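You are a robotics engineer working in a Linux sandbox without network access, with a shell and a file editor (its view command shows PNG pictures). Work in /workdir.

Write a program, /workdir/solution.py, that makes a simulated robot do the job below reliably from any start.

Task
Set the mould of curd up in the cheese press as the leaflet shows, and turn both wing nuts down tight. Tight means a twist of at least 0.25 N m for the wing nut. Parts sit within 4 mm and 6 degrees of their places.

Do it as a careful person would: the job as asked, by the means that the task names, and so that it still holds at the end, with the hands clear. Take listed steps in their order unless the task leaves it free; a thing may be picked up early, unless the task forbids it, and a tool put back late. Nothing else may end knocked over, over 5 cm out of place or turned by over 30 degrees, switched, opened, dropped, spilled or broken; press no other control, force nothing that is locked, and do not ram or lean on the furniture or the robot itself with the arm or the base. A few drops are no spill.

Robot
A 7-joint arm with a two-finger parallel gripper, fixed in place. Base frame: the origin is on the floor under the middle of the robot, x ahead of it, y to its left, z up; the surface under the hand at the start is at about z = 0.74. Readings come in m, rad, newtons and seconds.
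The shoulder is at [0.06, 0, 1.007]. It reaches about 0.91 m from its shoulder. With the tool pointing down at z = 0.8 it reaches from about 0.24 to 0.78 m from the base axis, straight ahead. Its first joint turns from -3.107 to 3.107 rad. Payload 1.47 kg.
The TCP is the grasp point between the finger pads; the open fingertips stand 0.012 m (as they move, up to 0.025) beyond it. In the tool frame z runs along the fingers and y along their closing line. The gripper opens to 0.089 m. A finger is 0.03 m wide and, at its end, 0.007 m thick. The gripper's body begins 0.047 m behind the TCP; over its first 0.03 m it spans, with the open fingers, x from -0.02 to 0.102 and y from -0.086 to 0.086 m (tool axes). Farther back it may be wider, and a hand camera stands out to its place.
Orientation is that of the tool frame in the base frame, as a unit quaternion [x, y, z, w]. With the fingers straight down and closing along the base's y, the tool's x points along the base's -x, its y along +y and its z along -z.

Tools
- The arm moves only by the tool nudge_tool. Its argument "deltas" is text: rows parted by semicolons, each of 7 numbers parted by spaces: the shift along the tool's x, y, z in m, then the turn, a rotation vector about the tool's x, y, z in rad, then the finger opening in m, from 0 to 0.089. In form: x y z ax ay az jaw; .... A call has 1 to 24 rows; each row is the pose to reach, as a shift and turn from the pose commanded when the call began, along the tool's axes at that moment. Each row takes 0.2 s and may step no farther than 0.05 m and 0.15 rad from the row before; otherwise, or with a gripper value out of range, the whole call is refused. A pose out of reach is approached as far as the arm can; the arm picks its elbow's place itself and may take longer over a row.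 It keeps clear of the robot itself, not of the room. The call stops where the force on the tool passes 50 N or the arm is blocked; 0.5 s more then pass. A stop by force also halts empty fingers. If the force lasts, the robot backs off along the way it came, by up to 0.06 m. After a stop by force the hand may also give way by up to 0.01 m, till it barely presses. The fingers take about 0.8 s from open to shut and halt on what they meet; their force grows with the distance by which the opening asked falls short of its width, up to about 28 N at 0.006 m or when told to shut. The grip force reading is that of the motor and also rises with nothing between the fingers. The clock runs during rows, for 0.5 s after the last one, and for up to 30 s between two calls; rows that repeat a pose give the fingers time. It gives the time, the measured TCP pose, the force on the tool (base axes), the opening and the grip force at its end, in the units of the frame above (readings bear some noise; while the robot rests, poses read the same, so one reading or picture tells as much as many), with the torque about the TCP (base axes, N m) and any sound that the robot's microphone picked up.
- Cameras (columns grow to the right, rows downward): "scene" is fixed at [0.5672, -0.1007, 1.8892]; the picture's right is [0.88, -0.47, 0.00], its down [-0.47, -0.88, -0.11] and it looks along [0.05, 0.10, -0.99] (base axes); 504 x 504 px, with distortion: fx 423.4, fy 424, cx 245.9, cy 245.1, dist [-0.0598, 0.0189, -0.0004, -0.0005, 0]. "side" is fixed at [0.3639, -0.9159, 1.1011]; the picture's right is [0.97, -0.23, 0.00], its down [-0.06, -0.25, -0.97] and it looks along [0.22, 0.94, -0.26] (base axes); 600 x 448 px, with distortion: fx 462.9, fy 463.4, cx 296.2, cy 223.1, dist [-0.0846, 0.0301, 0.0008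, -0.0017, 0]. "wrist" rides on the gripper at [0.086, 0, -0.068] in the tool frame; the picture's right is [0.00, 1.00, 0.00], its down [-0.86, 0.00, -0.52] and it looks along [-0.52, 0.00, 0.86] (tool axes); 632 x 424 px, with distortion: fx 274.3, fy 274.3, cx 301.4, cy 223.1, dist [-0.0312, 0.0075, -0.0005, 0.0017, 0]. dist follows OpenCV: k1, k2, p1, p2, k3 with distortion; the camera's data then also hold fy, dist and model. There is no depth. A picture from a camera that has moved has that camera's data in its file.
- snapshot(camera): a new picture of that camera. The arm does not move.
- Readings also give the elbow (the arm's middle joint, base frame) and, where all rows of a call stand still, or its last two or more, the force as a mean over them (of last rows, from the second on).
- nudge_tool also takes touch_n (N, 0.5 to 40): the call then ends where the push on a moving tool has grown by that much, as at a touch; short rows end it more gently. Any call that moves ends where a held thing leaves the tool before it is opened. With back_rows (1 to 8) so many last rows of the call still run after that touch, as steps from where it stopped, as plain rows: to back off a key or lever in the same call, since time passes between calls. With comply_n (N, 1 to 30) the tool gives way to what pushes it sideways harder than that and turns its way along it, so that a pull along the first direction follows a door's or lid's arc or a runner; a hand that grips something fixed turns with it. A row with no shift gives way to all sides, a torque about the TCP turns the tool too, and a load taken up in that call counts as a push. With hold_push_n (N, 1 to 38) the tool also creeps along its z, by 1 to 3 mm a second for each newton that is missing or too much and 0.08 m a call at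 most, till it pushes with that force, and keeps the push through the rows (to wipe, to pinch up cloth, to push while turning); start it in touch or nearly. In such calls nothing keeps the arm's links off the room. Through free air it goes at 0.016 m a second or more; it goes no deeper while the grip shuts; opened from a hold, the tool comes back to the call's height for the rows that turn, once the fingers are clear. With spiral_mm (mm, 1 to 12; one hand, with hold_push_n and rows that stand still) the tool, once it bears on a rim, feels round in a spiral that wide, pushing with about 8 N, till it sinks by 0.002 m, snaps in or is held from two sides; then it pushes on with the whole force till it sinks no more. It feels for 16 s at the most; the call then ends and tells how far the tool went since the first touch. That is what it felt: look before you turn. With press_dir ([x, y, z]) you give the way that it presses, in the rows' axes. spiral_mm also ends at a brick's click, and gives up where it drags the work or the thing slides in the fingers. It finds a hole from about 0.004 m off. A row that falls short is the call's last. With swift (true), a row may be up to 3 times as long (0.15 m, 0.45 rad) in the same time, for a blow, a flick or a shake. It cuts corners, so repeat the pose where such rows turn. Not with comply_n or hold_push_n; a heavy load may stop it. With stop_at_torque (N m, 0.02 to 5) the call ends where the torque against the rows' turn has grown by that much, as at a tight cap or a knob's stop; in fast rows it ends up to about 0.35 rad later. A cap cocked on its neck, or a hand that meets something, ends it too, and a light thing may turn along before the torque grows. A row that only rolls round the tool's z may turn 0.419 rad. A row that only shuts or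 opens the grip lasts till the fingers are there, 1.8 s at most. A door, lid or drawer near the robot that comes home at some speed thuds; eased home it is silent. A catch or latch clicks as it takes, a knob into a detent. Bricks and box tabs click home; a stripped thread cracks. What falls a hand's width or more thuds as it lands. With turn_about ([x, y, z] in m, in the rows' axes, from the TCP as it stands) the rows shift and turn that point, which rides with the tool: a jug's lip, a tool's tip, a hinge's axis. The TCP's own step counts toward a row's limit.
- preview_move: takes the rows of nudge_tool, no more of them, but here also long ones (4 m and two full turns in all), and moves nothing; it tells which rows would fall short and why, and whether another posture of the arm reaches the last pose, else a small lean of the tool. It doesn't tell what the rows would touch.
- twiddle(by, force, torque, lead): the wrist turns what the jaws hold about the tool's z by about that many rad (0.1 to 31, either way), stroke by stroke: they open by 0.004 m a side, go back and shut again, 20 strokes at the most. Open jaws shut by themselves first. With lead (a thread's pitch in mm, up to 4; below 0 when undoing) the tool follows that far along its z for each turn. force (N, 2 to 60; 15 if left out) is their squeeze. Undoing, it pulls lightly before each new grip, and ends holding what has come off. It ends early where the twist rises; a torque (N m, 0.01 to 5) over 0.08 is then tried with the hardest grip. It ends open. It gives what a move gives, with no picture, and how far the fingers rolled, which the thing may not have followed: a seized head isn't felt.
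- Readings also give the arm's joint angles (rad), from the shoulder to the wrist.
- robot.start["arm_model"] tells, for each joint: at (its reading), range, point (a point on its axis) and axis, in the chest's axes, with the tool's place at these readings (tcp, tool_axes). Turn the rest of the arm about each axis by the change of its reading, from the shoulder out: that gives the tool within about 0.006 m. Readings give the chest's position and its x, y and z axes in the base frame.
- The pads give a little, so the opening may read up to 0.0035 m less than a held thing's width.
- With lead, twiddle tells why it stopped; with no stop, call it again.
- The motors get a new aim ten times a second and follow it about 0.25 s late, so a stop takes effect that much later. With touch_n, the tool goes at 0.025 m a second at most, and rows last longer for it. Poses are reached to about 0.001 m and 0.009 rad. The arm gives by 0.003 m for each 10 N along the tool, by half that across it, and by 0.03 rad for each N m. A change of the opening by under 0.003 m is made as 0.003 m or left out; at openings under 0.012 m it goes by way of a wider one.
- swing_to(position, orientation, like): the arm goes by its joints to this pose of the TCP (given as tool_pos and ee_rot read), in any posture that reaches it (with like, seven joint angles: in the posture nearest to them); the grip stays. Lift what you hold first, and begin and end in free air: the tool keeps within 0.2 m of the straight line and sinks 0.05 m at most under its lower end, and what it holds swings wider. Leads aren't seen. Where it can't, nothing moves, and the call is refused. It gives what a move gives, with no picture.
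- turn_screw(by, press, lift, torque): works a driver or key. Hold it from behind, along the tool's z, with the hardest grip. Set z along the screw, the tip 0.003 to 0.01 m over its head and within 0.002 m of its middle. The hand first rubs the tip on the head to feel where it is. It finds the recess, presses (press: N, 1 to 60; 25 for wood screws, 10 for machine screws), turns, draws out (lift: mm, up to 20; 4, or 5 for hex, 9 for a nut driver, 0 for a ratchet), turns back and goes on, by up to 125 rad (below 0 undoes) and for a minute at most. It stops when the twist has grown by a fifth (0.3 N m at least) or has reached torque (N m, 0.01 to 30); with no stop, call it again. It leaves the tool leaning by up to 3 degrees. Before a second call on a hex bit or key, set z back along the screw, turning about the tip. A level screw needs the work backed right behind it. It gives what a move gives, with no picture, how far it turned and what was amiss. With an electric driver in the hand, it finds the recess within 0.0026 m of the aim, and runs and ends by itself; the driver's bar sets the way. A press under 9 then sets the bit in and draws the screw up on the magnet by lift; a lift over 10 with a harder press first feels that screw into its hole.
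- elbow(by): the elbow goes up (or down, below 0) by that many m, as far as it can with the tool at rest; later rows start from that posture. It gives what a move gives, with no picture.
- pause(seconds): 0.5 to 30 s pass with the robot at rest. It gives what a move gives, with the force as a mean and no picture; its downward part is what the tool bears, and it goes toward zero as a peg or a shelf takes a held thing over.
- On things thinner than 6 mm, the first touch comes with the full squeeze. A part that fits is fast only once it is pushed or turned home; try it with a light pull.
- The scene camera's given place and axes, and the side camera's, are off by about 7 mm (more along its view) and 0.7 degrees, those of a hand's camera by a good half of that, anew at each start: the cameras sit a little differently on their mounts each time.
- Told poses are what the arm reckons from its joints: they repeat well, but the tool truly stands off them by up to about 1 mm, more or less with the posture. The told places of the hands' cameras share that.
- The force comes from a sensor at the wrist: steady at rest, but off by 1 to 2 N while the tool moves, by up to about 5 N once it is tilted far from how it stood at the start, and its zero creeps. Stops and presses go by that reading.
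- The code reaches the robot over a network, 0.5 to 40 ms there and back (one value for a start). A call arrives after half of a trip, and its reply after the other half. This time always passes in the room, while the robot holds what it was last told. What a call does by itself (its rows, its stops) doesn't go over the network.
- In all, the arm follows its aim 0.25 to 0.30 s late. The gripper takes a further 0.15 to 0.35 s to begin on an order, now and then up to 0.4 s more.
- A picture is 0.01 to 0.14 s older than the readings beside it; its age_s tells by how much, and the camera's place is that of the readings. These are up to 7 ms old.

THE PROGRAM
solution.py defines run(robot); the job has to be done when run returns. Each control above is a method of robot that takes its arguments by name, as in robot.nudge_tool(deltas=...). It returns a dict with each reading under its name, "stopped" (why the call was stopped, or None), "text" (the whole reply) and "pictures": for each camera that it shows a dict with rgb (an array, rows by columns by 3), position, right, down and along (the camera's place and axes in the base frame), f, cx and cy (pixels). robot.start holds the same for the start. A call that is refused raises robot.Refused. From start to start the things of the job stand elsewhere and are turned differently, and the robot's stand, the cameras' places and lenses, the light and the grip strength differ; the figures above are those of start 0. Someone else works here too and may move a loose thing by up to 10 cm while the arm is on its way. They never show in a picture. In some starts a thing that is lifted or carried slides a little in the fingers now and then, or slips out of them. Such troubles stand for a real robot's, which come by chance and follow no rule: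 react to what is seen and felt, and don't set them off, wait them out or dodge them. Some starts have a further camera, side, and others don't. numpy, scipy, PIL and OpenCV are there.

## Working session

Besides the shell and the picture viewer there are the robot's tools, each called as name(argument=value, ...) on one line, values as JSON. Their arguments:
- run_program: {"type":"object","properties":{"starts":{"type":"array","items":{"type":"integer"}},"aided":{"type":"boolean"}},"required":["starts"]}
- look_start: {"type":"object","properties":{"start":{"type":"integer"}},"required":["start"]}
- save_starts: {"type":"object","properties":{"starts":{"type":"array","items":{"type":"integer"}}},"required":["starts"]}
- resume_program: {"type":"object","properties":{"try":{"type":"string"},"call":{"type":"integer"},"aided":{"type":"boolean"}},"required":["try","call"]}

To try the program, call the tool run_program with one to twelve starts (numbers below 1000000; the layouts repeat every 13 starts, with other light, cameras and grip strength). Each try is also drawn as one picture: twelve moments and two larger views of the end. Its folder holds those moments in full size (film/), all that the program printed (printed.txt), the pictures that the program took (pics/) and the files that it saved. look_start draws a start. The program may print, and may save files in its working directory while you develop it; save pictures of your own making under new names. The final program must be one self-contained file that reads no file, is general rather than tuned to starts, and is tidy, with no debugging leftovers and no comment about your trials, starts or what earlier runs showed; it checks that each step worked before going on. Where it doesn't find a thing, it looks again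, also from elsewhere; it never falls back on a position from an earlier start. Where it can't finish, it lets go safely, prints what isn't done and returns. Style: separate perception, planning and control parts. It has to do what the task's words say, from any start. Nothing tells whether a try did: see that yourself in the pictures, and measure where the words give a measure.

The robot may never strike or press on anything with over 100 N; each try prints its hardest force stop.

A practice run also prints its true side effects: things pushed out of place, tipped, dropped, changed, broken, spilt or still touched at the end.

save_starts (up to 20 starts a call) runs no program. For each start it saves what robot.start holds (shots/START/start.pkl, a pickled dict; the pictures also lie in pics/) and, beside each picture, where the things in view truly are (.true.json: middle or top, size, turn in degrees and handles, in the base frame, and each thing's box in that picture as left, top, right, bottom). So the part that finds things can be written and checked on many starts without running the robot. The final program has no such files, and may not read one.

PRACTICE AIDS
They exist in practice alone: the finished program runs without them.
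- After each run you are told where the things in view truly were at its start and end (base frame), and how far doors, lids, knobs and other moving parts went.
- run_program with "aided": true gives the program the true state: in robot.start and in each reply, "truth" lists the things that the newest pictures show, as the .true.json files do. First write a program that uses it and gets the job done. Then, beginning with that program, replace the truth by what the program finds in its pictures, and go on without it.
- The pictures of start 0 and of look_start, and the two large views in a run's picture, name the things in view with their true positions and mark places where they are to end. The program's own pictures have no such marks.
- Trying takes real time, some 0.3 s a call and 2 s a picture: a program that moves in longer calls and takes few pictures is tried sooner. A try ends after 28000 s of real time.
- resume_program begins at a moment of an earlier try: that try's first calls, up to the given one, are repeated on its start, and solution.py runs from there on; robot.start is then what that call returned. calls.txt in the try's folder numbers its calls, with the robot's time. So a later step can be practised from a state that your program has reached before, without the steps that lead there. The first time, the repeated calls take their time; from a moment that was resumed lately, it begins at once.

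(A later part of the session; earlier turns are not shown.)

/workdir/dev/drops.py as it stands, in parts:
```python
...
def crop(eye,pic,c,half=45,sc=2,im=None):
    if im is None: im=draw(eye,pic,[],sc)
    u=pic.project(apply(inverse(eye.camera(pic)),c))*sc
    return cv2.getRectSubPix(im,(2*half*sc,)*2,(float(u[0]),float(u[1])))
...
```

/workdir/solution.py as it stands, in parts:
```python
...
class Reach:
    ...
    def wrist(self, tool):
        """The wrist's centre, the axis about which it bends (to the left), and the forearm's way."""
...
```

run_program(starts=[117,118,119,120,121,122,123,124,125,126,127,128], aided=false)

```text
start 117: the program ran to its end; ended at 1274 s after 660 calls; force stops 0; side effects: none; picture: runs/035_start117/film.png
truly, at the start (base frame, m): cheese press base middle [0.616, 0.015, 0.864], turned -98.0 degrees; whey cup middle [0.548, 0.225, 0.757], turned -103.0 degrees; whey tray middle [0.714, 0.239, 0.749], turned -101.0 degrees; cheese mould middle [0.688, 0.389, 0.776], turned -111.0 degrees; mould follower middle [0.425, 0.182, 0.758], turned -125.0 degrees; pusher block middle [0.446, 0.338, 0.764], turned -102.0 degrees; press bar middle [0.464, -0.247, 0.748], turned -113.0 degrees; press spring middle [0.697, -0.174, 0.768], turned -82.0 degrees; thrust washer middle [0.659, -0.205, 0.752], turned -82.0 degrees; press bar middle [0.569, -0.237, 0.748], turned -82.0 degrees; press spring middle [0.705, -0.229, 0.768], turned -82.0 degrees; thrust washer middle [0.667, -0.265, 0.752], turned -82.0 degrees; wing nut middle [0.721, -0.312, 0.761], turned -82.0 degrees; wing nut middle [0.681, -0.353, 0.761], turned -82.0 degrees
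truly, at the end (base frame, m): cheese press base middle [0.615, 0.015, 0.864], turned -98.0 degrees; whey cup middle [0.558, 0.023, 0.772], turned -141.0 degrees; whey tray middle [0.631, 0.013, 0.801], turned -98.0 degrees; cheese mould middle [0.645, 0.011, 0.832], turned -180.0 degrees; mould follower middle [0.645, 0.012, 0.855], turned -148.0 degrees; pusher block middle [0.646, 0.011, 0.873], turned -95.0 degrees; press bar middle [0.645, 0.011, 0.961], turned 81.0 degrees; press spring middle [0.632, -0.071, 0.933], turned -26.0 degrees; thrust washer middle [0.658, 0.092, 0.973], turned -62.0 degrees; press bar middle [0.645, 0.011, 0.905], turned 81.0 degrees; press spring middle [0.658, 0.093, 0.934], turned -62.0 degrees; thrust washer middle [0.633, -0.07, 0.973], turned -60.0 degrees; wing nut middle [0.657, 0.092, 0.991], turned 99.0 degrees; wing nut middle [0.633, -0.07, 0.99], turned -39.0 degrees
Trying again: a move did not end as planned (stopped in row 13: the held thing left the tool).
Trying again: a move did not end as planned (stopped in row 11: the held thing left the tool).
Trying again: a move did not end as planned (stopped in row 11: the held thing left the tool).
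Trying again: a move did not end as planned (stopped in row 7: the held thing left the tool).
Trying again: a move did not end as planned (stopped in row 6: the held thing left the tool).
The press is set up, and its wing nuts stand a twist of 0.47 and 0.46 N m.

start 118: the program ran to its end; ended at 993 s after 509 calls; force stops 0; side effects: none; picture: runs/035_start118/film.png
truly, at the start (base frame, m): cheese press base middle [0.665, 0.02, 0.864], turned -106.0 degrees; whey cup middle [0.48, 0.068, 0.757], turned -106.0 degrees; whey tray middle [0.773, 0.236, 0.749], turned -66.0 degrees; cheese mould middle [0.677, 0.39, 0.776], turned -78.0 degrees; mould follower middle [0.486, 0.297, 0.758], turned -93.0 degrees; pusher block middle [0.474, 0.383, 0.764], turned -79.0 degrees; press bar middle [0.4, -0.104, 0.748], turned -111.0 degrees; press spring middle [0.735, -0.162, 0.768], turned -98.0 degrees; thrust washer middle [0.69, -0.181, 0.752], turned -98.0 degrees; press bar middle [0.493, -0.203, 0.748], turned -88.0 degrees; press spring middle [0.727, -0.216, 0.768], turned -98.0 degrees; thrust washer middle [0.681, -0.24, 0.752], turned -98.0 degrees; wing nut middle [0.719, -0.301, 0.761], turned -98.0 degrees; wing nut middle [0.67, -0.329, 0.761], turned -98.0 degrees; peg board middle [0.705, -0.244, 0.752], turned -98.0 degrees
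truly, at the end (base frame, m): cheese press base middle [0.664, 0.02, 0.864], turned -106.0 degrees; whey cup middle [0.609, 0.037, 0.772], turned -137.0 degrees; whey tray middle [0.68, 0.016, 0.801], turned -106.0 degrees; cheese mould middle [0.693, 0.012, 0.832], turned -154.0 degrees; mould follower middle [0.693, 0.012, 0.856], turned -124.0 degrees; pusher block middle [0.693, 0.012, 0.874], turned -80.0 degrees; press bar middle [0.693, 0.011, 0.961], turned -107.0 degrees; press spring middle [0.715, 0.092, 0.933], turned -114.0 degrees; thrust washer middle [0.715, 0.091, 0.973], turned -69.0 degrees; press bar middle [0.692, 0.012, 0.905], turned 74.0 degrees; press spring middle [0.67, -0.067, 0.934], turned -84.0 degrees; thrust washer middle [0.67, -0.066, 0.973], turned -83.0 degrees; wing nut middle [0.716, 0.091, 0.991], turned 26.0 degrees; wing nut middle [0.67, -0.067, 0.991], turned 70.0 degrees
The press is set up, and its wing nuts stand a twist of 0.41 and 0.54 N m.

start 119: the program ran to its end; ended at 901 s after 460 calls; force stops 0; side effects: none; picture: runs/035_start119/film.png
truly, at the start (base frame, m): cheese press base middle [0.62, 0.09, 0.864], turned -74.0 degrees; whey cup middle [0.43, 0.242, 0.757], turned -81.0 degrees; whey tray middle [0.649, 0.316, 0.749], turned -80.0 degrees; cheese mould middle [0.681, 0.477, 0.776], turned -117.0 degrees; mould follower middle [0.408, 0.335, 0.758], turned -69.0 degrees; pusher block middle [0.447, 0.494, 0.764], turned -96.0 degrees; press bar middle [0.485, -0.178, 0.748], turned -100.0 degrees; press spring middle [0.707, -0.093, 0.768], turned -85.0 degrees; thrust washer middle [0.667, -0.121, 0.752], turned -85.0 degrees; press bar middle [0.58, -0.17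, 0.748], turned -85.0 degrees; press spring middle [0.712, -0.147, 0.768], turned -85.0 degrees; thrust washer middle [0.672, -0.181, 0.752], turned -85.0 degrees; wing nut middle [0.723, -0.232, 0.761], turned -85.0 degrees; wing nut middle [0.681, -0.271, 0.761], turned -85.0 degrees
truly, at the end (base frame, m): cheese press base middle [0.619, 0.09, 0.864], turned -74.0 degrees; whey cup middle [0.565, 0.075, 0.772], turned -95.0 degrees; whey tray middle [0.635, 0.095, 0.801], turned -74.0 degrees; cheese mould middle [0.648, 0.1, 0.832], turned -146.0 degrees; mould follower middle [0.649, 0.1, 0.855], turned -158.0 degrees; pusher block middle [0.649, 0.1, 0.873], turned -65.0 degrees; press bar middle [0.648, 0.098, 0.961], turned -74.0 degrees; press spring middle [0.626, 0.178, 0.933], turned -69.0 degrees; thrust washer middle [0.626, 0.177, 0.973], turned -55.0 degrees; press bar middle [0.648, 0.099, 0.905], turned -74.0 degrees; press spring middle [0.67, 0.021, 0.934], turned -71.0 degrees; thrust washer middle [0.67, 0.019, 0.973], turned -70.0 degrees; wing nut middle [0.626, 0.177, 0.99], turned -24.0 degrees; wing nut middle [0.671, 0.019, 0.991], turned 91.0 degrees
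The press is set up, and its wing nuts stand a twist of 0.47 and 0.51 N m.

start 120: the program ran to its end; ended at 1027 s after 525 calls; force stops 0; side effects: none; picture: runs/035_start120/film.png
truly, at the start (base frame, m): cheese press base middle [0.558, 0.1, 0.864], turned -74.0 degrees; whey cup middle [0.392, 0.193, 0.757], turned -89.0 degrees; whey tray middle [0.626, 0.317, 0.749], turned -87.0 degrees; cheese mould middle [0.637, 0.454, 0.776], turned -74.0 degrees; mould follower middle [0.403, 0.359, 0.758], turned -123.0 degrees; pusher block middle [0.539, 0.464, 0.764], turned -74.0 degrees; press bar middle [0.468, -0.149, 0.748], turned -103.0 degrees; press spring middle [0.725, -0.094, 0.768], turned -79.0 degrees; thrust washer middle [0.688, -0.127, 0.752], turned -79.0 degrees; press bar middle [0.596, -0.176, 0.748], turned -96.0 degrees; press spring middle [0.735, -0.148, 0.768], turned -79.0 degrees; thrust washer middle [0.7, -0.186, 0.752], turned -79.0 degrees; wing nut middle [0.756, -0.231, 0.761], turned -79.0 degrees; wing nut middle [0.718, -0.274, 0.761], turned -79.0 degrees
truly, at the end (base frame, m): cheese press base middle [0.558, 0.1, 0.864], turned -75.0 degrees; whey cup middle [0.503, 0.085, 0.772], turned -100.0 degrees; whey tray middle [0.573, 0.105, 0.801], turned -75.0 degrees; cheese mould middle [0.586, 0.109, 0.832], turned -117.0 degrees; mould follower middle [0.587, 0.109, 0.855], turned -152.0 degrees; pusher block middle [0.587, 0.11, 0.873], turned -164.0 degrees; press bar middle [0.588, 0.109, 0.961], turned -75.0 degrees; press spring middle [0.565, 0.188, 0.934], turned -54.0 degrees; thrust washer middle [0.566, 0.187, 0.973], turned -51.0 degrees; press bar middle [0.588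, 0.109, 0.905], turned -75.0 degrees; press spring middle [0.609, 0.03, 0.933], turned -65.0 degrees; thrust washer middle [0.609, 0.028, 0.973], turned -73.0 degrees; wing nut middle [0.565, 0.187, 0.991], turned 111.0 degrees; wing nut middle [0.609, 0.029, 0.99], turned -51.0 degrees
Trying again: a move did not end as planned (stopped in row 5: the held thing left the tool).
Trying again: a move did not end as planned (stopped in row 4: the held thing left the tool).
The press is set up, and its wing nuts stand a twist of 0.44 and 0.48 N m.

start 121: the program ran to its end; ended at 970 s after 493 calls; force stops 0; side effects: none; picture: runs/035_start121/film.png
truly, at the start (base frame, m): cheese press base middle [0.634, -0.018, 0.864], turned -102.0 degrees; whey cup middle [0.475, 0.073, 0.757], turned -128.0 degrees; whey tray middle [0.719, 0.187, 0.749], turned -85.0 degrees; cheese mould middle [0.703, 0.343, 0.776], turned -71.0 degrees; mould follower middle [0.463, 0.18, 0.758], turned -96.0 degrees; pusher block middle [0.558, 0.397, 0.764], turned -91.0 degrees; press bar middle [0.436, -0.218, 0.748], turned -95.0 degrees; press spring middle [0.726, -0.23, 0.768], turned -121.0 degrees; thrust washer middle [0.677, -0.23, 0.752], turned -121.0 degrees; press bar middle [0.533, -0.266, 0.748], turned -95.0 degrees; press spring middle [0.698, -0.277, 0.768], turned -121.0 degrees; thrust washer middle [0.646, -0.281, 0.752], turned -121.0 degrees; wing nut middle [0.658, -0.352, 0.761], turned -121.0 degrees; wing nut middle [0.601, -0.359, 0.761], turned -121.0 degrees; peg board middle [0.667, -0.294, 0.752], turned -121.0 degrees
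truly, at the end (base frame, m): cheese press base middle [0.635, -0.018, 0.864], turned -102.0 degrees; whey cup middle [0.579, -0.005, 0.772], turned -156.0 degrees; whey tray middle [0.651, -0.022, 0.801], turned -102.0 degrees; cheese mould middle [0.664, -0.025, 0.832], turned -87.0 degrees; mould follower middle [0.665, -0.025, 0.856], turned -122.0 degrees; pusher block middle [0.666, -0.025, 0.874], turned -71.0 degrees; press bar middle [0.665, -0.025, 0.961], turned 78.0 degrees; press spring middle [0.682, 0.054, 0.934], turned -103.0 degrees; thrust washer middle [0.681, 0.056, 0.973], turned -103.0 degrees; press bar middle [0.665, -0.024, 0.905], turned 78.0 degrees; press spring middle [0.649, -0.105, 0.933], turned -103.0 degrees; thrust washer middle [0.648, -0.105, 0.973], turned -102.0 degrees; wing nut middle [0.681, 0.056, 0.991], turned -87.0 degrees; wing nut middle [0.647, -0.105, 0.991], turned 4.0 degrees
Trying again: a move did not end as planned (stopped in row 5: the held thing left the tool).
The press is set up, and its wing nuts stand a twist of 0.49 and 0.39 N m.

start 122: the program ran to its end; ended at 902 s after 454 calls; force stops 0; side effects: none; picture: runs/035_start122/film.png
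truly, at the start (base frame, m): cheese press base middle [0.554, 0.201, 0.864], turned -91.0 degrees; whey cup middle [0.488, 0.393, 0.757], turned -73.0 degrees; whey tray middle [0.601, 0.446, 0.749], turned -77.0 degrees; cheese mould middle [0.617, 0.576, 0.776], turned -71.0 degrees; mould follower middle [0.387, 0.365, 0.758], turned -52.0 degrees; pusher block middle [0.46, 0.563, 0.764], turned -77.0 degrees; press bar middle [0.533, -0.098, 0.748], turned -46.0 degrees; press spring middle [0.732, 0.05, 0.768], turned -83.0 degrees; thrust washer middle [0.693, 0.02, 0.752], turned -83.0 degrees; press bar middle [0.63, -0.054, 0.748], turned -74.0 degrees; press spring middle [0.739, -0.005, 0.768], turned -83.0 degrees; thrust washer middle [0.701, -0.039, 0.752], turned -83.0 degrees; wing nut middle [0.753, -0.088, 0.761], turned -83.0 degrees; wing nut middle [0.713, -0.129, 0.761], turned -83.0 degrees; peg board middle [0.725, -0.037, 0.752], turned -83.0 degrees
truly, at the end (base frame, m): cheese press base middle [0.554, 0.201, 0.864], turned -91.0 degrees; whey cup middle [0.497, 0.201, 0.772], turned -119.0 degrees; whey tray middle [0.57, 0.201, 0.801], turned -91.0 degrees; cheese mould middle [0.584, 0.201, 0.832], turned -147.0 degrees; mould follower middle [0.584, 0.201, 0.855], turned -82.0 degrees; pusher block middle [0.585, 0.2, 0.873], turned -77.0 degrees; press bar middle [0.585, 0.2, 0.961], turned 89.0 degrees; press spring middle [0.586, 0.282, 0.934], turned -69.0 degrees; thrust washer middle [0.585, 0.282, 0.973], turned -53.0 degrees; press bar middle [0.585, 0.2, 0.905], turned 89.0 degrees; press spring middle [0.583, 0.119, 0.933], turned -68.0 degrees; thrust washer middle [0.583, 0.118, 0.973], turned -68.0 degrees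; wing nut middle [0.585, 0.282, 0.991], turned 119.0 degrees; wing nut middle [0.583, 0.118, 0.99], turned -33.0 degrees
The press is set up, and its wing nuts stand a twist of 0.52 and 0.39 N m.

start 123: the program ran to its end; ended at 940 s after 497 calls; force stops 0; side effects: none; picture: runs/035_start123/film.png
truly, at the start (base frame, m): cheese press base middle [0.573, 0.094, 0.864], turned -86.0 degrees; whey cup middle [0.524, 0.247, 0.757], turned -101.0 degrees; whey tray middle [0.678, 0.327, 0.749], turned -93.0 degrees; cheese mould middle [0.644, 0.451, 0.776], turned -87.0 degrees; mould follower middle [0.398, 0.275, 0.758], turned -105.0 degrees; pusher block middle [0.529, 0.509, 0.764], turned -59.0 degrees; press bar middle [0.441, -0.144, 0.748], turned -96.0 degrees; press spring middle [0.723, -0.078, 0.768], turned -91.0 degrees; thrust washer middle [0.681, -0.103, 0.752], turned -91.0 degrees; press bar middle [0.548, -0.169, 0.748], turned -68.0 degrees; press spring middle [0.723, -0.133, 0.768], turned -91.0 degrees; thrust washer middle [0.68, -0.163, 0.752], turned -91.0 degrees; wing nut middle [0.726, -0.218, 0.761], turned -91.0 degrees; wing nut middle [0.68, -0.253, 0.761], turned -91.0 degrees
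truly, at the end (base frame, m): cheese press base middle [0.574, 0.093, 0.864], turned -86.0 degrees; whey cup middle [0.517, 0.089, 0.772], turned -127.0 degrees; whey tray middle [0.59, 0.095, 0.801], turned -86.0 degrees; cheese mould middle [0.604, 0.096, 0.832], turned -144.0 degrees; mould follower middle [0.604, 0.096, 0.856], turned -131.0 degrees; pusher block middle [0.605, 0.096, 0.873], turned -41.0 degrees; press bar middle [0.603, 0.095, 0.961], turned 94.0 degrees; press spring middle [0.6, 0.176, 0.933], turned -72.0 degrees; thrust washer middle [0.598, 0.177, 0.973], turned 26.0 degrees; press bar middle [0.604, 0.096, 0.905], turned 94.0 degrees; press spring middle [0.609, 0.014, 0.933], turned -71.0 degrees; thrust washer middle [0.609, 0.014, 0.973], turned -75.0 degrees; wing nut middle [0.599, 0.177, 0.991], turned 15.0 degrees; wing nut middle [0.609, 0.014, 0.991], turned 63.0 degrees
Trying again: a move did not end as planned (stopped in row 11: the held thing left the tool).
The press is set up, and its wing nuts stand a twist of 0.37 and 0.36 N m.

start 124: the program ran to its end; ended at 972 s after 491 calls; force stops 0; side effects: none; picture: runs/035_start124/film.png
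truly, at the start (base frame, m): cheese press base middle [0.579, -0.053, 0.864], turned -103.0 degrees; whey cup middle [0.43, 0.064, 0.757], turned -113.0 degrees; whey tray middle [0.728, 0.147, 0.749], turned -121.0 degrees; cheese mould middle [0.773, 0.31, 0.776], turned -106.0 degrees; mould follower middle [0.576, 0.236, 0.758], turned -91.0 degrees; pusher block middle [0.477, 0.262, 0.764], turned -75.0 degrees; press bar middle [0.352, -0.221, 0.748], turned -65.0 degrees; press spring middle [0.668, -0.274, 0.768], turned -100.0 degrees; thrust washer middle [0.622, -0.291, 0.752], turned -100.0 degrees; press bar middle [0.52, -0.327, 0.748], turned -89.0 degrees; press spring middle [0.659, -0.328, 0.768], turned -100.0 degrees; thrust washer middle [0.612, -0.35, 0.752], turned -100.0 degrees; wing nut middle [0.648, -0.412, 0.761], turned -100.0 degrees; wing nut middle [0.598, -0.439, 0.761], turned -100.0 degrees; peg board middle [0.636, -0.354, 0.752], turned -100.0 degrees
truly, at the end (base frame, m): cheese press base middle [0.581, -0.052, 0.864], turned -105.0 degrees; whey cup middle [0.525, -0.036, 0.772], turned -143.0 degrees; whey tray middle [0.597, -0.057, 0.801], turned -104.0 degrees; cheese mould middle [0.61, -0.06, 0.832], turned -150.0 degrees; mould follower middle [0.611, -0.061, 0.856], turned -121.0 degrees; pusher block middle [0.611, -0.061, 0.873], turned -60.0 degrees; press bar middle [0.61, -0.061, 0.961], turned 75.0 degrees; press spring middle [0.63, 0.017, 0.933], turned -70.0 degrees; thrust washer middle [0.63, 0.019, 0.973], turned -73.0 degrees; press bar middle [0.61, -0.061, 0.905], turned 75.0 degrees; press spring middle [0.591, -0.139, 0.933], turned -85.0 degrees; thrust washer middle [0.588, -0.14, 0.973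], turned -88.0 degrees; wing nut middle [0.631, 0.019, 0.991], turned 23.0 degrees; wing nut middle [0.588, -0.139, 0.991], turned -30.0 degrees
Trying again: the wing nut was not between the fingers.
The press is set up, and its wing nuts stand a twist of 0.46 and 0.43 N m.

start 125: the program ran to its end; ended at 1003 s after 515 calls; force stops 0; side effects: none; picture: runs/035_start125/film.png
truly, at the start (base frame, m): cheese press base middle [0.591, -0.042, 0.864], turned -101.0 degrees; whey cup middle [0.428, 0.111, 0.757], turned -70.0 degrees; whey tray middle [0.814, 0.101, 0.749], turned -135.0 degrees; cheese mould middle [0.72, 0.27, 0.776], turned -95.0 degrees; mould follower middle [0.659, 0.15, 0.758], turned -98.0 degrees; pusher block middle [0.494, 0.368, 0.764], turned -129.0 degrees; press bar middle [0.377, -0.165, 0.748], turned -70.0 degrees; press spring middle [0.651, -0.241, 0.768], turned -101.0 degrees; thrust washer middle [0.605, -0.258, 0.752], turned -101.0 degrees; press bar middle [0.477, -0.302, 0.748], turned -105.0 degrees; press spring middle [0.641, -0.295, 0.768], turned -101.0 degrees; thrust washer middle [0.594, -0.317, 0.752], turned -101.0 degrees; wing nut middle [0.628, -0.38, 0.761], turned -101.0 degrees; wing nut middle [0.577, -0.405, 0.761], turned -101.0 degrees; peg board middle [0.617, -0.321, 0.752], turned -101.0 degrees
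truly, at the end (base frame, m): cheese press base middle [0.591, -0.042, 0.864], turned -101.0 degrees; whey cup middle [0.534, -0.031, 0.772], turned -96.0 degrees; whey tray middle [0.607, -0.045, 0.801], turned -101.0 degrees; cheese mould middle [0.62, -0.047, 0.831], turned -91.0 degrees; mould follower middle [0.62, -0.048, 0.855], turned -123.0 degrees; pusher block middle [0.621, -0.048, 0.873], turned -125.0 degrees; press bar middle [0.62, -0.047, 0.905], turned 79.0 degrees; press spring middle [0.634, 0.032, 0.933], turned -98.0 degrees; thrust washer middle [0.635, 0.034, 0.973], turned -69.0 degrees; press bar middle [0.619, -0.047, 0.961], turned 79.0 degrees; press spring middle [0.603, -0.129, 0.934], turned -86.0 degrees; thrust washer middle [0.604, -0.128, 0.973], turned -82.0 degrees; wing nut middle [0.636, 0.033, 0.99], turned -84.0 degrees; wing nut middle [0.605, -0.128, 0.991], turned 77.0 degrees
Trying again: a move did not end as planned (stopped in row 8: the held thing left the tool).
Trying again: the fingers met something at the press bar.
The press is set up, and its wing nuts stand a twist of 0.49 and 0.47 N m.

start 126: the program ran to its end; ended at 1164 s after 613 calls; force stops 0; side effects: none; picture: runs/035_start126/film.png
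truly, at the start (base frame, m): cheese press base middle [0.646, 0.079, 0.864], turned -85.0 degrees; whey cup middle [0.509, 0.227, 0.757], turned -77.0 degrees; whey tray middle [0.702, 0.282, 0.749], turned -72.0 degrees; cheese mould middle [0.643, 0.434, 0.776], turned -102.0 degrees; mould follower middle [0.456, 0.382, 0.758], turned -115.0 degrees; pusher block middle [0.487, 0.494, 0.764], turned -49.0 degrees; press bar middle [0.503, -0.183, 0.748], turned -101.0 degrees; press spring middle [0.718, -0.108, 0.768], turned -96.0 degrees; thrust washer middle [0.674, -0.129, 0.752], turned -96.0 degrees; press bar middle [0.589, -0.171, 0.748], turned -86.0 degrees; press spring middle [0.712, -0.163, 0.768], turned -96.0 degrees; thrust washer middle [0.667, -0.188, 0.752], turned -96.0 degrees; wing nut middle [0.707, -0.248, 0.761], turned -96.0 degrees; wing nut middle [0.658, -0.278, 0.761], turned -96.0 degrees; peg board middle [0.691, -0.191, 0.752], turned -96.0 degrees
truly, at the end (base frame, m): cheese press base middle [0.645, 0.08, 0.864], turned -84.0 degrees; whey cup middle [0.588, 0.074, 0.772], turned 65.0 degrees; whey tray middle [0.661, 0.082, 0.801], turned -84.0 degrees; cheese mould middle [0.675, 0.084, 0.832], turned -112.0 degrees; mould follower middle [0.676, 0.084, 0.856], turned -154.0 degrees; pusher block middle [0.676, 0.084, 0.874], turned -28.0 degrees; press bar middle [0.676, 0.083, 0.961], turned 96.0 degrees; press spring middle [0.666, 0.165, 0.934], turned -76.0 degrees; thrust washer middle [0.668, 0.164, 0.973], turned -59.0 degrees; press bar middle [0.676, 0.084, 0.905], turned 96.0 degrees; press spring middle [0.684, 0.003, 0.933], turned -75.0 degrees; thrust washer middle [0.684, 0.001, 0.973], turned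 -83.0 degrees; wing nut middle [0.667, 0.164, 0.991], turned 105.0 degrees; wing nut middle [0.683, 0.001, 0.991], turned 30.0 degrees
Trying again: a move did not end as planned (stopped in row 10: the held thing left the tool).
Trying again: a move did not end as planned (stopped in row 20: the held thing left the tool).
Trying again: a move did not end as planned (stopped in row 1: the held thing left the tool).
Trying again: a move did not end as planned (stopped in row 5: the held thing left the tool).
The press is set up, and its wing nuts stand a twist of 0.46 and 0.36 N m.

start 127: the program ran to its end; ended at 1010 s after 534 calls; force stops 0; side effects: none; picture: runs/035_start127/film.png
truly, at the start (base frame, m): cheese press base middle [0.631, -0.013, 0.864], turned -113.0 degrees; whey cup middle [0.576, 0.173, 0.757], turned -117.0 degrees; whey tray middle [0.723, 0.188, 0.749], turned -89.0 degrees; cheese mould middle [0.804, 0.322, 0.776], turned -119.0 degrees; mould follower middle [0.594, 0.291, 0.758], turned -77.0 degrees; pusher block middle [0.649, 0.393, 0.764], turned -96.0 degrees; press bar middle [0.419, -0.154, 0.748], turned -118.0 degrees; press spring middle [0.689, -0.243, 0.768], turned -101.0 degrees; thrust washer middle [0.643, -0.26, 0.752], turned -101.0 degrees; press bar middle [0.509, -0.285, 0.748], turned -105.0 degrees; press spring middle [0.678, -0.297, 0.768], turned -101.0 degrees; thrust washer middle [0.631, -0.318, 0.752], turned -101.0 degrees; wing nut middle [0.665, -0.381, 0.761], turned -101.0 degrees; wing nut middle [0.614, -0.407, 0.761], turned -101.0 degrees
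truly, at the end (base frame, m): cheese press base middle [0.631, -0.013, 0.864], turned -113.0 degrees; whey cup middle [0.579, 0.009, 0.772], turned -158.0 degrees; whey tray middle [0.645, -0.019, 0.801], turned -113.0 degrees; cheese mould middle [0.658, -0.024, 0.831], turned 169.0 degrees; mould follower middle [0.658, -0.023, 0.855], turned -130.0 degrees; pusher block middle [0.659, -0.023, 0.873], turned -89.0 degrees; press bar middle [0.658, -0.024, 0.905], turned -113.0 degrees; press spring middle [0.689, 0.051, 0.933], turned -79.0 degrees; thrust washer middle [0.69, 0.052, 0.973], turned -65.0 degrees; press bar middle [0.659, -0.024, 0.961], turned 67.0 degrees; press spring middle [0.626, -0.099, 0.933], turned -83.0 degrees; thrust washer middle [0.627, -0.1, 0.973], turned -80.0 degrees; wing nut middle [0.691, 0.051, 0.99], turned -75.0 degrees; wing nut middle [0.627, -0.1, 0.991], turned 97.0 degrees
Trying again: a move did not end as planned (stopped in row 6: the held thing left the tool).
Trying again: a move did not end as planned (stopped in row 5: the held thing left the tool).
Trying again: a move did not end as planned (stopped in row 7: the held thing left the tool).
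The press is set up, and its wing nuts stand a twist of 0.46 and 0.50 N m.

start 128: the program ran to its end; ended at 876 s after 446 calls; force stops 0; side effects: none; picture: runs/035_start128/film.png
truly, at the start (base frame, m): cheese press base middle [0.644, -0.03, 0.864], turned -112.0 degrees; whey cup middle [0.492, 0.111, 0.757], turned -73.0 degrees; whey tray middle [0.728, 0.178, 0.749], turned -87.0 degrees; cheese mould middle [0.736, 0.314, 0.776], turned -111.0 degrees; mould follower middle [0.559, 0.257, 0.758], turned -96.0 degrees; pusher block middle [0.528, 0.354, 0.764], turned -103.0 degrees; press bar middle [0.452, -0.282, 0.748], turned -80.0 degrees; press spring middle [0.653, -0.224, 0.768], turned -86.0 degrees; thrust washer middle [0.612, -0.252, 0.752], turned -86.0 degrees; press bar middle [0.54, -0.269, 0.748], turned -98.0 degrees; press spring middle [0.657, -0.279, 0.768], turned -86.0 degrees; thrust washer middle [0.617, -0.312, 0.752], turned -86.0 degrees; wing nut middle [0.667, -0.363, 0.761], turned -86.0 degrees; wing nut middle [0.625, -0.401, 0.761], turned -86.0 degrees
truly, at the end (base frame, m): cheese press base middle [0.644, -0.03, 0.864], turned -112.0 degrees; whey cup middle [0.591, -0.008, 0.772], turned -111.0 degrees; whey tray middle [0.658, -0.037, 0.801], turned -112.0 degrees; cheese mould middle [0.671, -0.042, 0.832], turned -134.0 degrees; mould follower middle [0.672, -0.042, 0.856], turned -133.0 degrees; pusher block middle [0.673, -0.043, 0.873], turned -96.0 degrees; press bar middle [0.671, -0.042, 0.961], turned 68.0 degrees; press spring middle [0.702, 0.034, 0.933], turned -78.0 degrees; thrust washer middle [0.702, 0.035, 0.973], turned -49.0 degrees; press bar middle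 [0.672, -0.042, 0.905], turned 67.0 degrees; press spring middle [0.64, -0.118, 0.933], turned -63.0 degrees; thrust washer middle [0.64, -0.117, 0.973], turned -62.0 degrees; wing nut middle [0.703, 0.034, 0.991], turned -8.0 degrees; wing nut middle [0.64, -0.117, 0.991], turned 62.0 degrees
The press is set up, and its wing nuts stand a twist of 0.36 and 0.42 N m.
```

View /workdir/runs/035_start117/film.png

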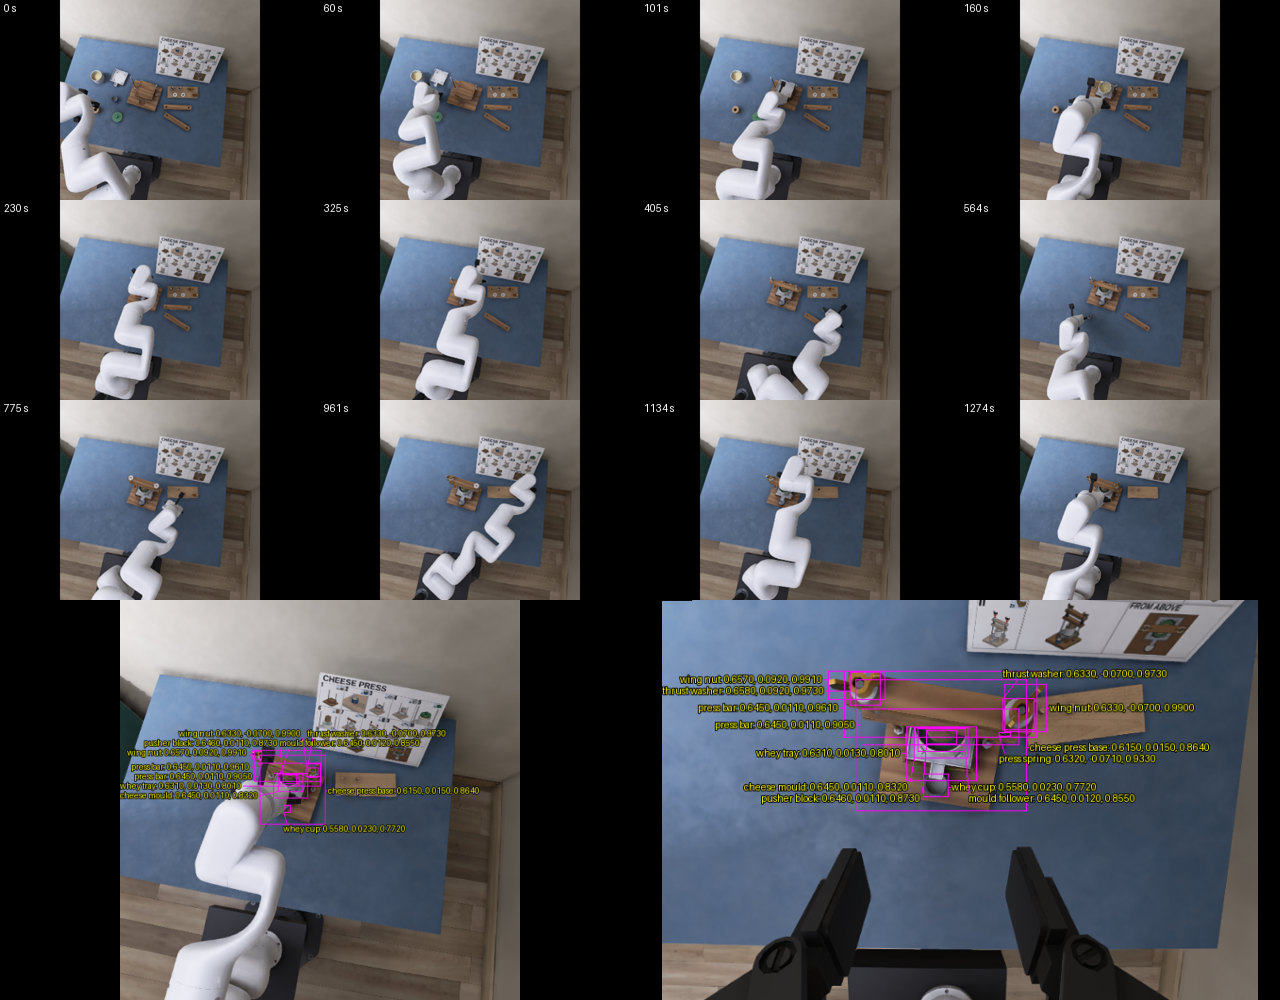

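```bash
cd /workdir; cp solution.py dev/solution_final_035.py; ls runs/035_start117 runs/035_start117/film; cat runs/035_start117/printed.txt | head -20; for d in runs/035_start*; do echo $d drops $(grep -c "left the tool" $d/printed.txt) other $(grep "Trying" $d/printed.txt | grep -vc "left the tool"); done; head -5 runs/035_start117/calls.txt | cut -c1-300; grep -il "thud\|crack" runs/035_start*/calls.txt
```

```text
runs/035_start117:
calls.txt
film
film.png
pics
printed.txt
solution.py

runs/035_start117/film:
00_0s.png
01_60s.png
02_101s.png
03_160s.png
04_230s.png
05_325s.png
06_405s.png
07_564s.png
08_775s.png
09_961s.png
10_1134s.png
11_1274s.png
Trying again: a move did not end as planned (stopped in row 13: the held thing left the tool).
Trying again: a move did not end as planned (stopped in row 11: the held thing left the tool).
Trying again: a move did not end as planned (stopped in row 11: the held thing left the tool).
Trying again: a move did not end as planned (stopped in row 7: the held thing left the tool).
Trying again: a move did not end as planned (stopped in row 6: the held thing left the tool).
The press is set up, and its wing nuts stand a twist of 0.47 and 0.46 N m.
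runs/035_start117 drops 5 other 0
runs/035_start118 drops 0 other 0
runs/035_start119 drops 0 other 0
runs/035_start120 drops 2 other 0
runs/035_start121 drops 1 other 0
runs/035_start122 drops 0 other 0
runs/035_start123 drops 1 other 0
runs/035_start124 drops 0 other 1
runs/035_start125 drops 1 other 1
runs/035_start126 drops 4 other 0
runs/035_start127 drops 3 other 0
runs/035_start128 drops 0 other 0
1 1.2 s nudge_tool
2 4.8 s swing_to
3 4.8 s snapshot
4 8.0 s nudge_tool
5 8.0 s snapshot
```

```bash
cd /workdir; cmp solution.py runs/035_start117/solution.py && echo "solution.py is the one that ran"
python - <<'E'
import numpy as np, glob
from PIL import Image
# true end places in mm: press(x,y,yaw) | cup | tray(+yaw) | mould | follower | block | bars(+yaw) | springs | washers | nuts
D={
117:((615,15,-98),(558,23),(631,13,-98),(645,11),(645,12),(646,11),[(645,11,81),(645,11,81)],[(632,-71),(658,93),(658,92),(633,-70),(657,92),(633,-70)]),
118:((664,20,-106),(609,37),(680,16,-106),(693,12),(693,12),(693,12),[(693,11,-107),(692,12,74)],[(715,92),(715,91),(670,-67),(670,-66),(716,91),(670,-67)]),
119:((619,90,-74),(565,75),(635,95,-74),(648,100),(649,100),(649,100),[(648,98,-74),(648,99,-74)],[(626,178),(626,177),(670,21),(670,19),(626,177),(671,19)]),
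120:((558,100,-75),(503,85),(573,105,-75),(586,109),(587,109),(587,110),[(588,109,-75),(588,109,-75)],[(565,188),(566,187),(609,30),(609,28),(565,187),(609,29)]),
121:((635,-18,-102),(579,-5),(651,-22,-102),(664,-25),(665,-25),(666,-25),[(665,-25,78),(665,-24,78)],[(682,54),(681,56),(649,-105),(648,-105),(681,56),(647,-105)]),
122:((554,201,-91),(497,201),(570,201,-91),(584,201),(584,201),(585,200),[(585,200,89),(585,200,89)],[(586,282),(585,282),(583,119),(583,118),(585,282),(583,118)]),
123:((574,93,-86),(517,89),(590,95,-86),(604,96),(604,96),(605,96),[(603,95,94),(604,96,94)],[(600,176),(598,177),(609,14),(609,14),(599,177),(609,14)]),
124:((581,-52,-105),(525,-36),(597,-57,-104),(610,-60),(611,-61),(611,-61),[(610,-61,75),(610,-61,75)],[(630,17),(630,19),(591,-139),(588,-140),(631,19),(588,-139)]),
125:((591,-42,-101),(534,-31),(607,-45,-101),(620,-47),(620,-48),(621,-48),[(620,-47,79),(619,-47,79)],[(634,32),(635,34),(603,-129),(604,-128),(636,33),(605,-128)]),
126:((645,80,-84),(588,74),(661,82,-84),(675,84),(676,84),(676,84),[(676,83,96),(676,84,96)],[(666,165),(668,164),(684,3),(684,1),(667,164),(683,1)]),
127:((631,-13,-113),(579,9),(645,-19,-113),(658,-24),(658,-23),(659,-23),[(658,-24,-113),(659,-24,67)],[(689,51),(690,52),(626,-99),(627,-100),(691,51),(627,-100)]),
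128:((644,-30,-112),(591,-8),(658,-37,-112),(671,-42),(672,-42),(673,-43),[(671,-42,68),(672,-42,67)],[(702,34),(702,35),(640,-118),(640,-117),(703,34),(640,-117)])}
for s,(p,cup,tray,m,f,b,bars,rods) in D.items():
    a=np.radians(p[2]); R=np.array([[np.cos(a),-np.sin(a)],[np.sin(a),np.cos(a)]]); o=np.array(p[:2])+R@[0,30]
    L=lambda q:R.T@(np.array(q[:2])-o); n=np.linalg.norm
    e=[n(L(cup)-[0,-88]),n(L(tray)-[0,-13]),n(L(m)),n(L(f)),n(L(b)),*[n(L(q)) for q in bars],*[n(np.abs(L(q))-[82,0]) for q in rods]]
    t=[abs(tray[2]-p[2]),*[abs((q[2]-p[2]+90)%180-90) for q in bars]]
    print(s,'worst off %.1f mm, %d deg'%(max(e),max(t)))
ims=[Image.open(sorted(glob.glob(d+'/pics/*wrist.png'))[-1]).convert('RGB').crop((130,20,480,270)).resize((420,300)) for d in sorted(glob.glob('runs/035_start*'))]
W=Image.new('RGB',(1680,900))
for i,im in enumerate(ims): W.paste(im,(i%4*420,i//4*300))
W.save('view/ends035.png')
E
```

```text
solution.py is the one that ran
117 worst off 2.1 mm, 1 deg
118 worst off 1.5 mm, 1 deg
119 worst off 2.1 mm, 0 deg
120 worst off 2.2 mm, 0 deg
121 worst off 2.1 mm, 0 deg
122 worst off 1.4 mm, 0 deg
123 worst off 2.0 mm, 0 deg
124 worst off 2.7 mm, 1 deg
125 worst off 2.2 mm, 0 deg
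126 worst off 1.9 mm, 0 deg
127 worst off 1.8 mm, 0 deg
128 worst off 2.1 mm, 1 deg
```

View /workdir/view/ends035.png

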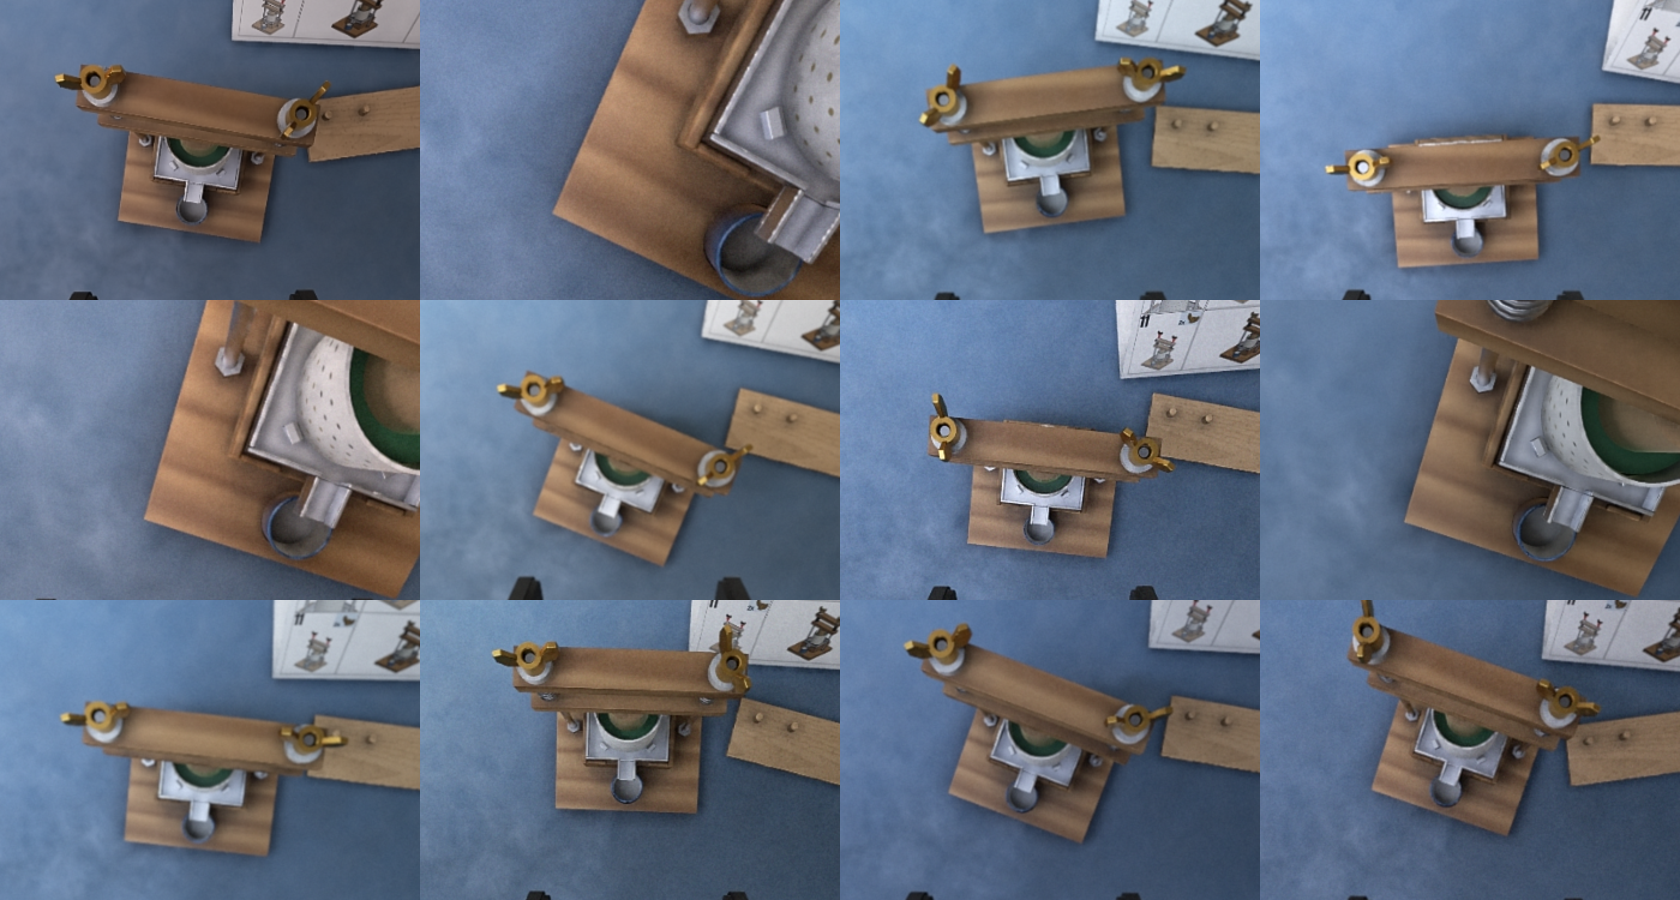

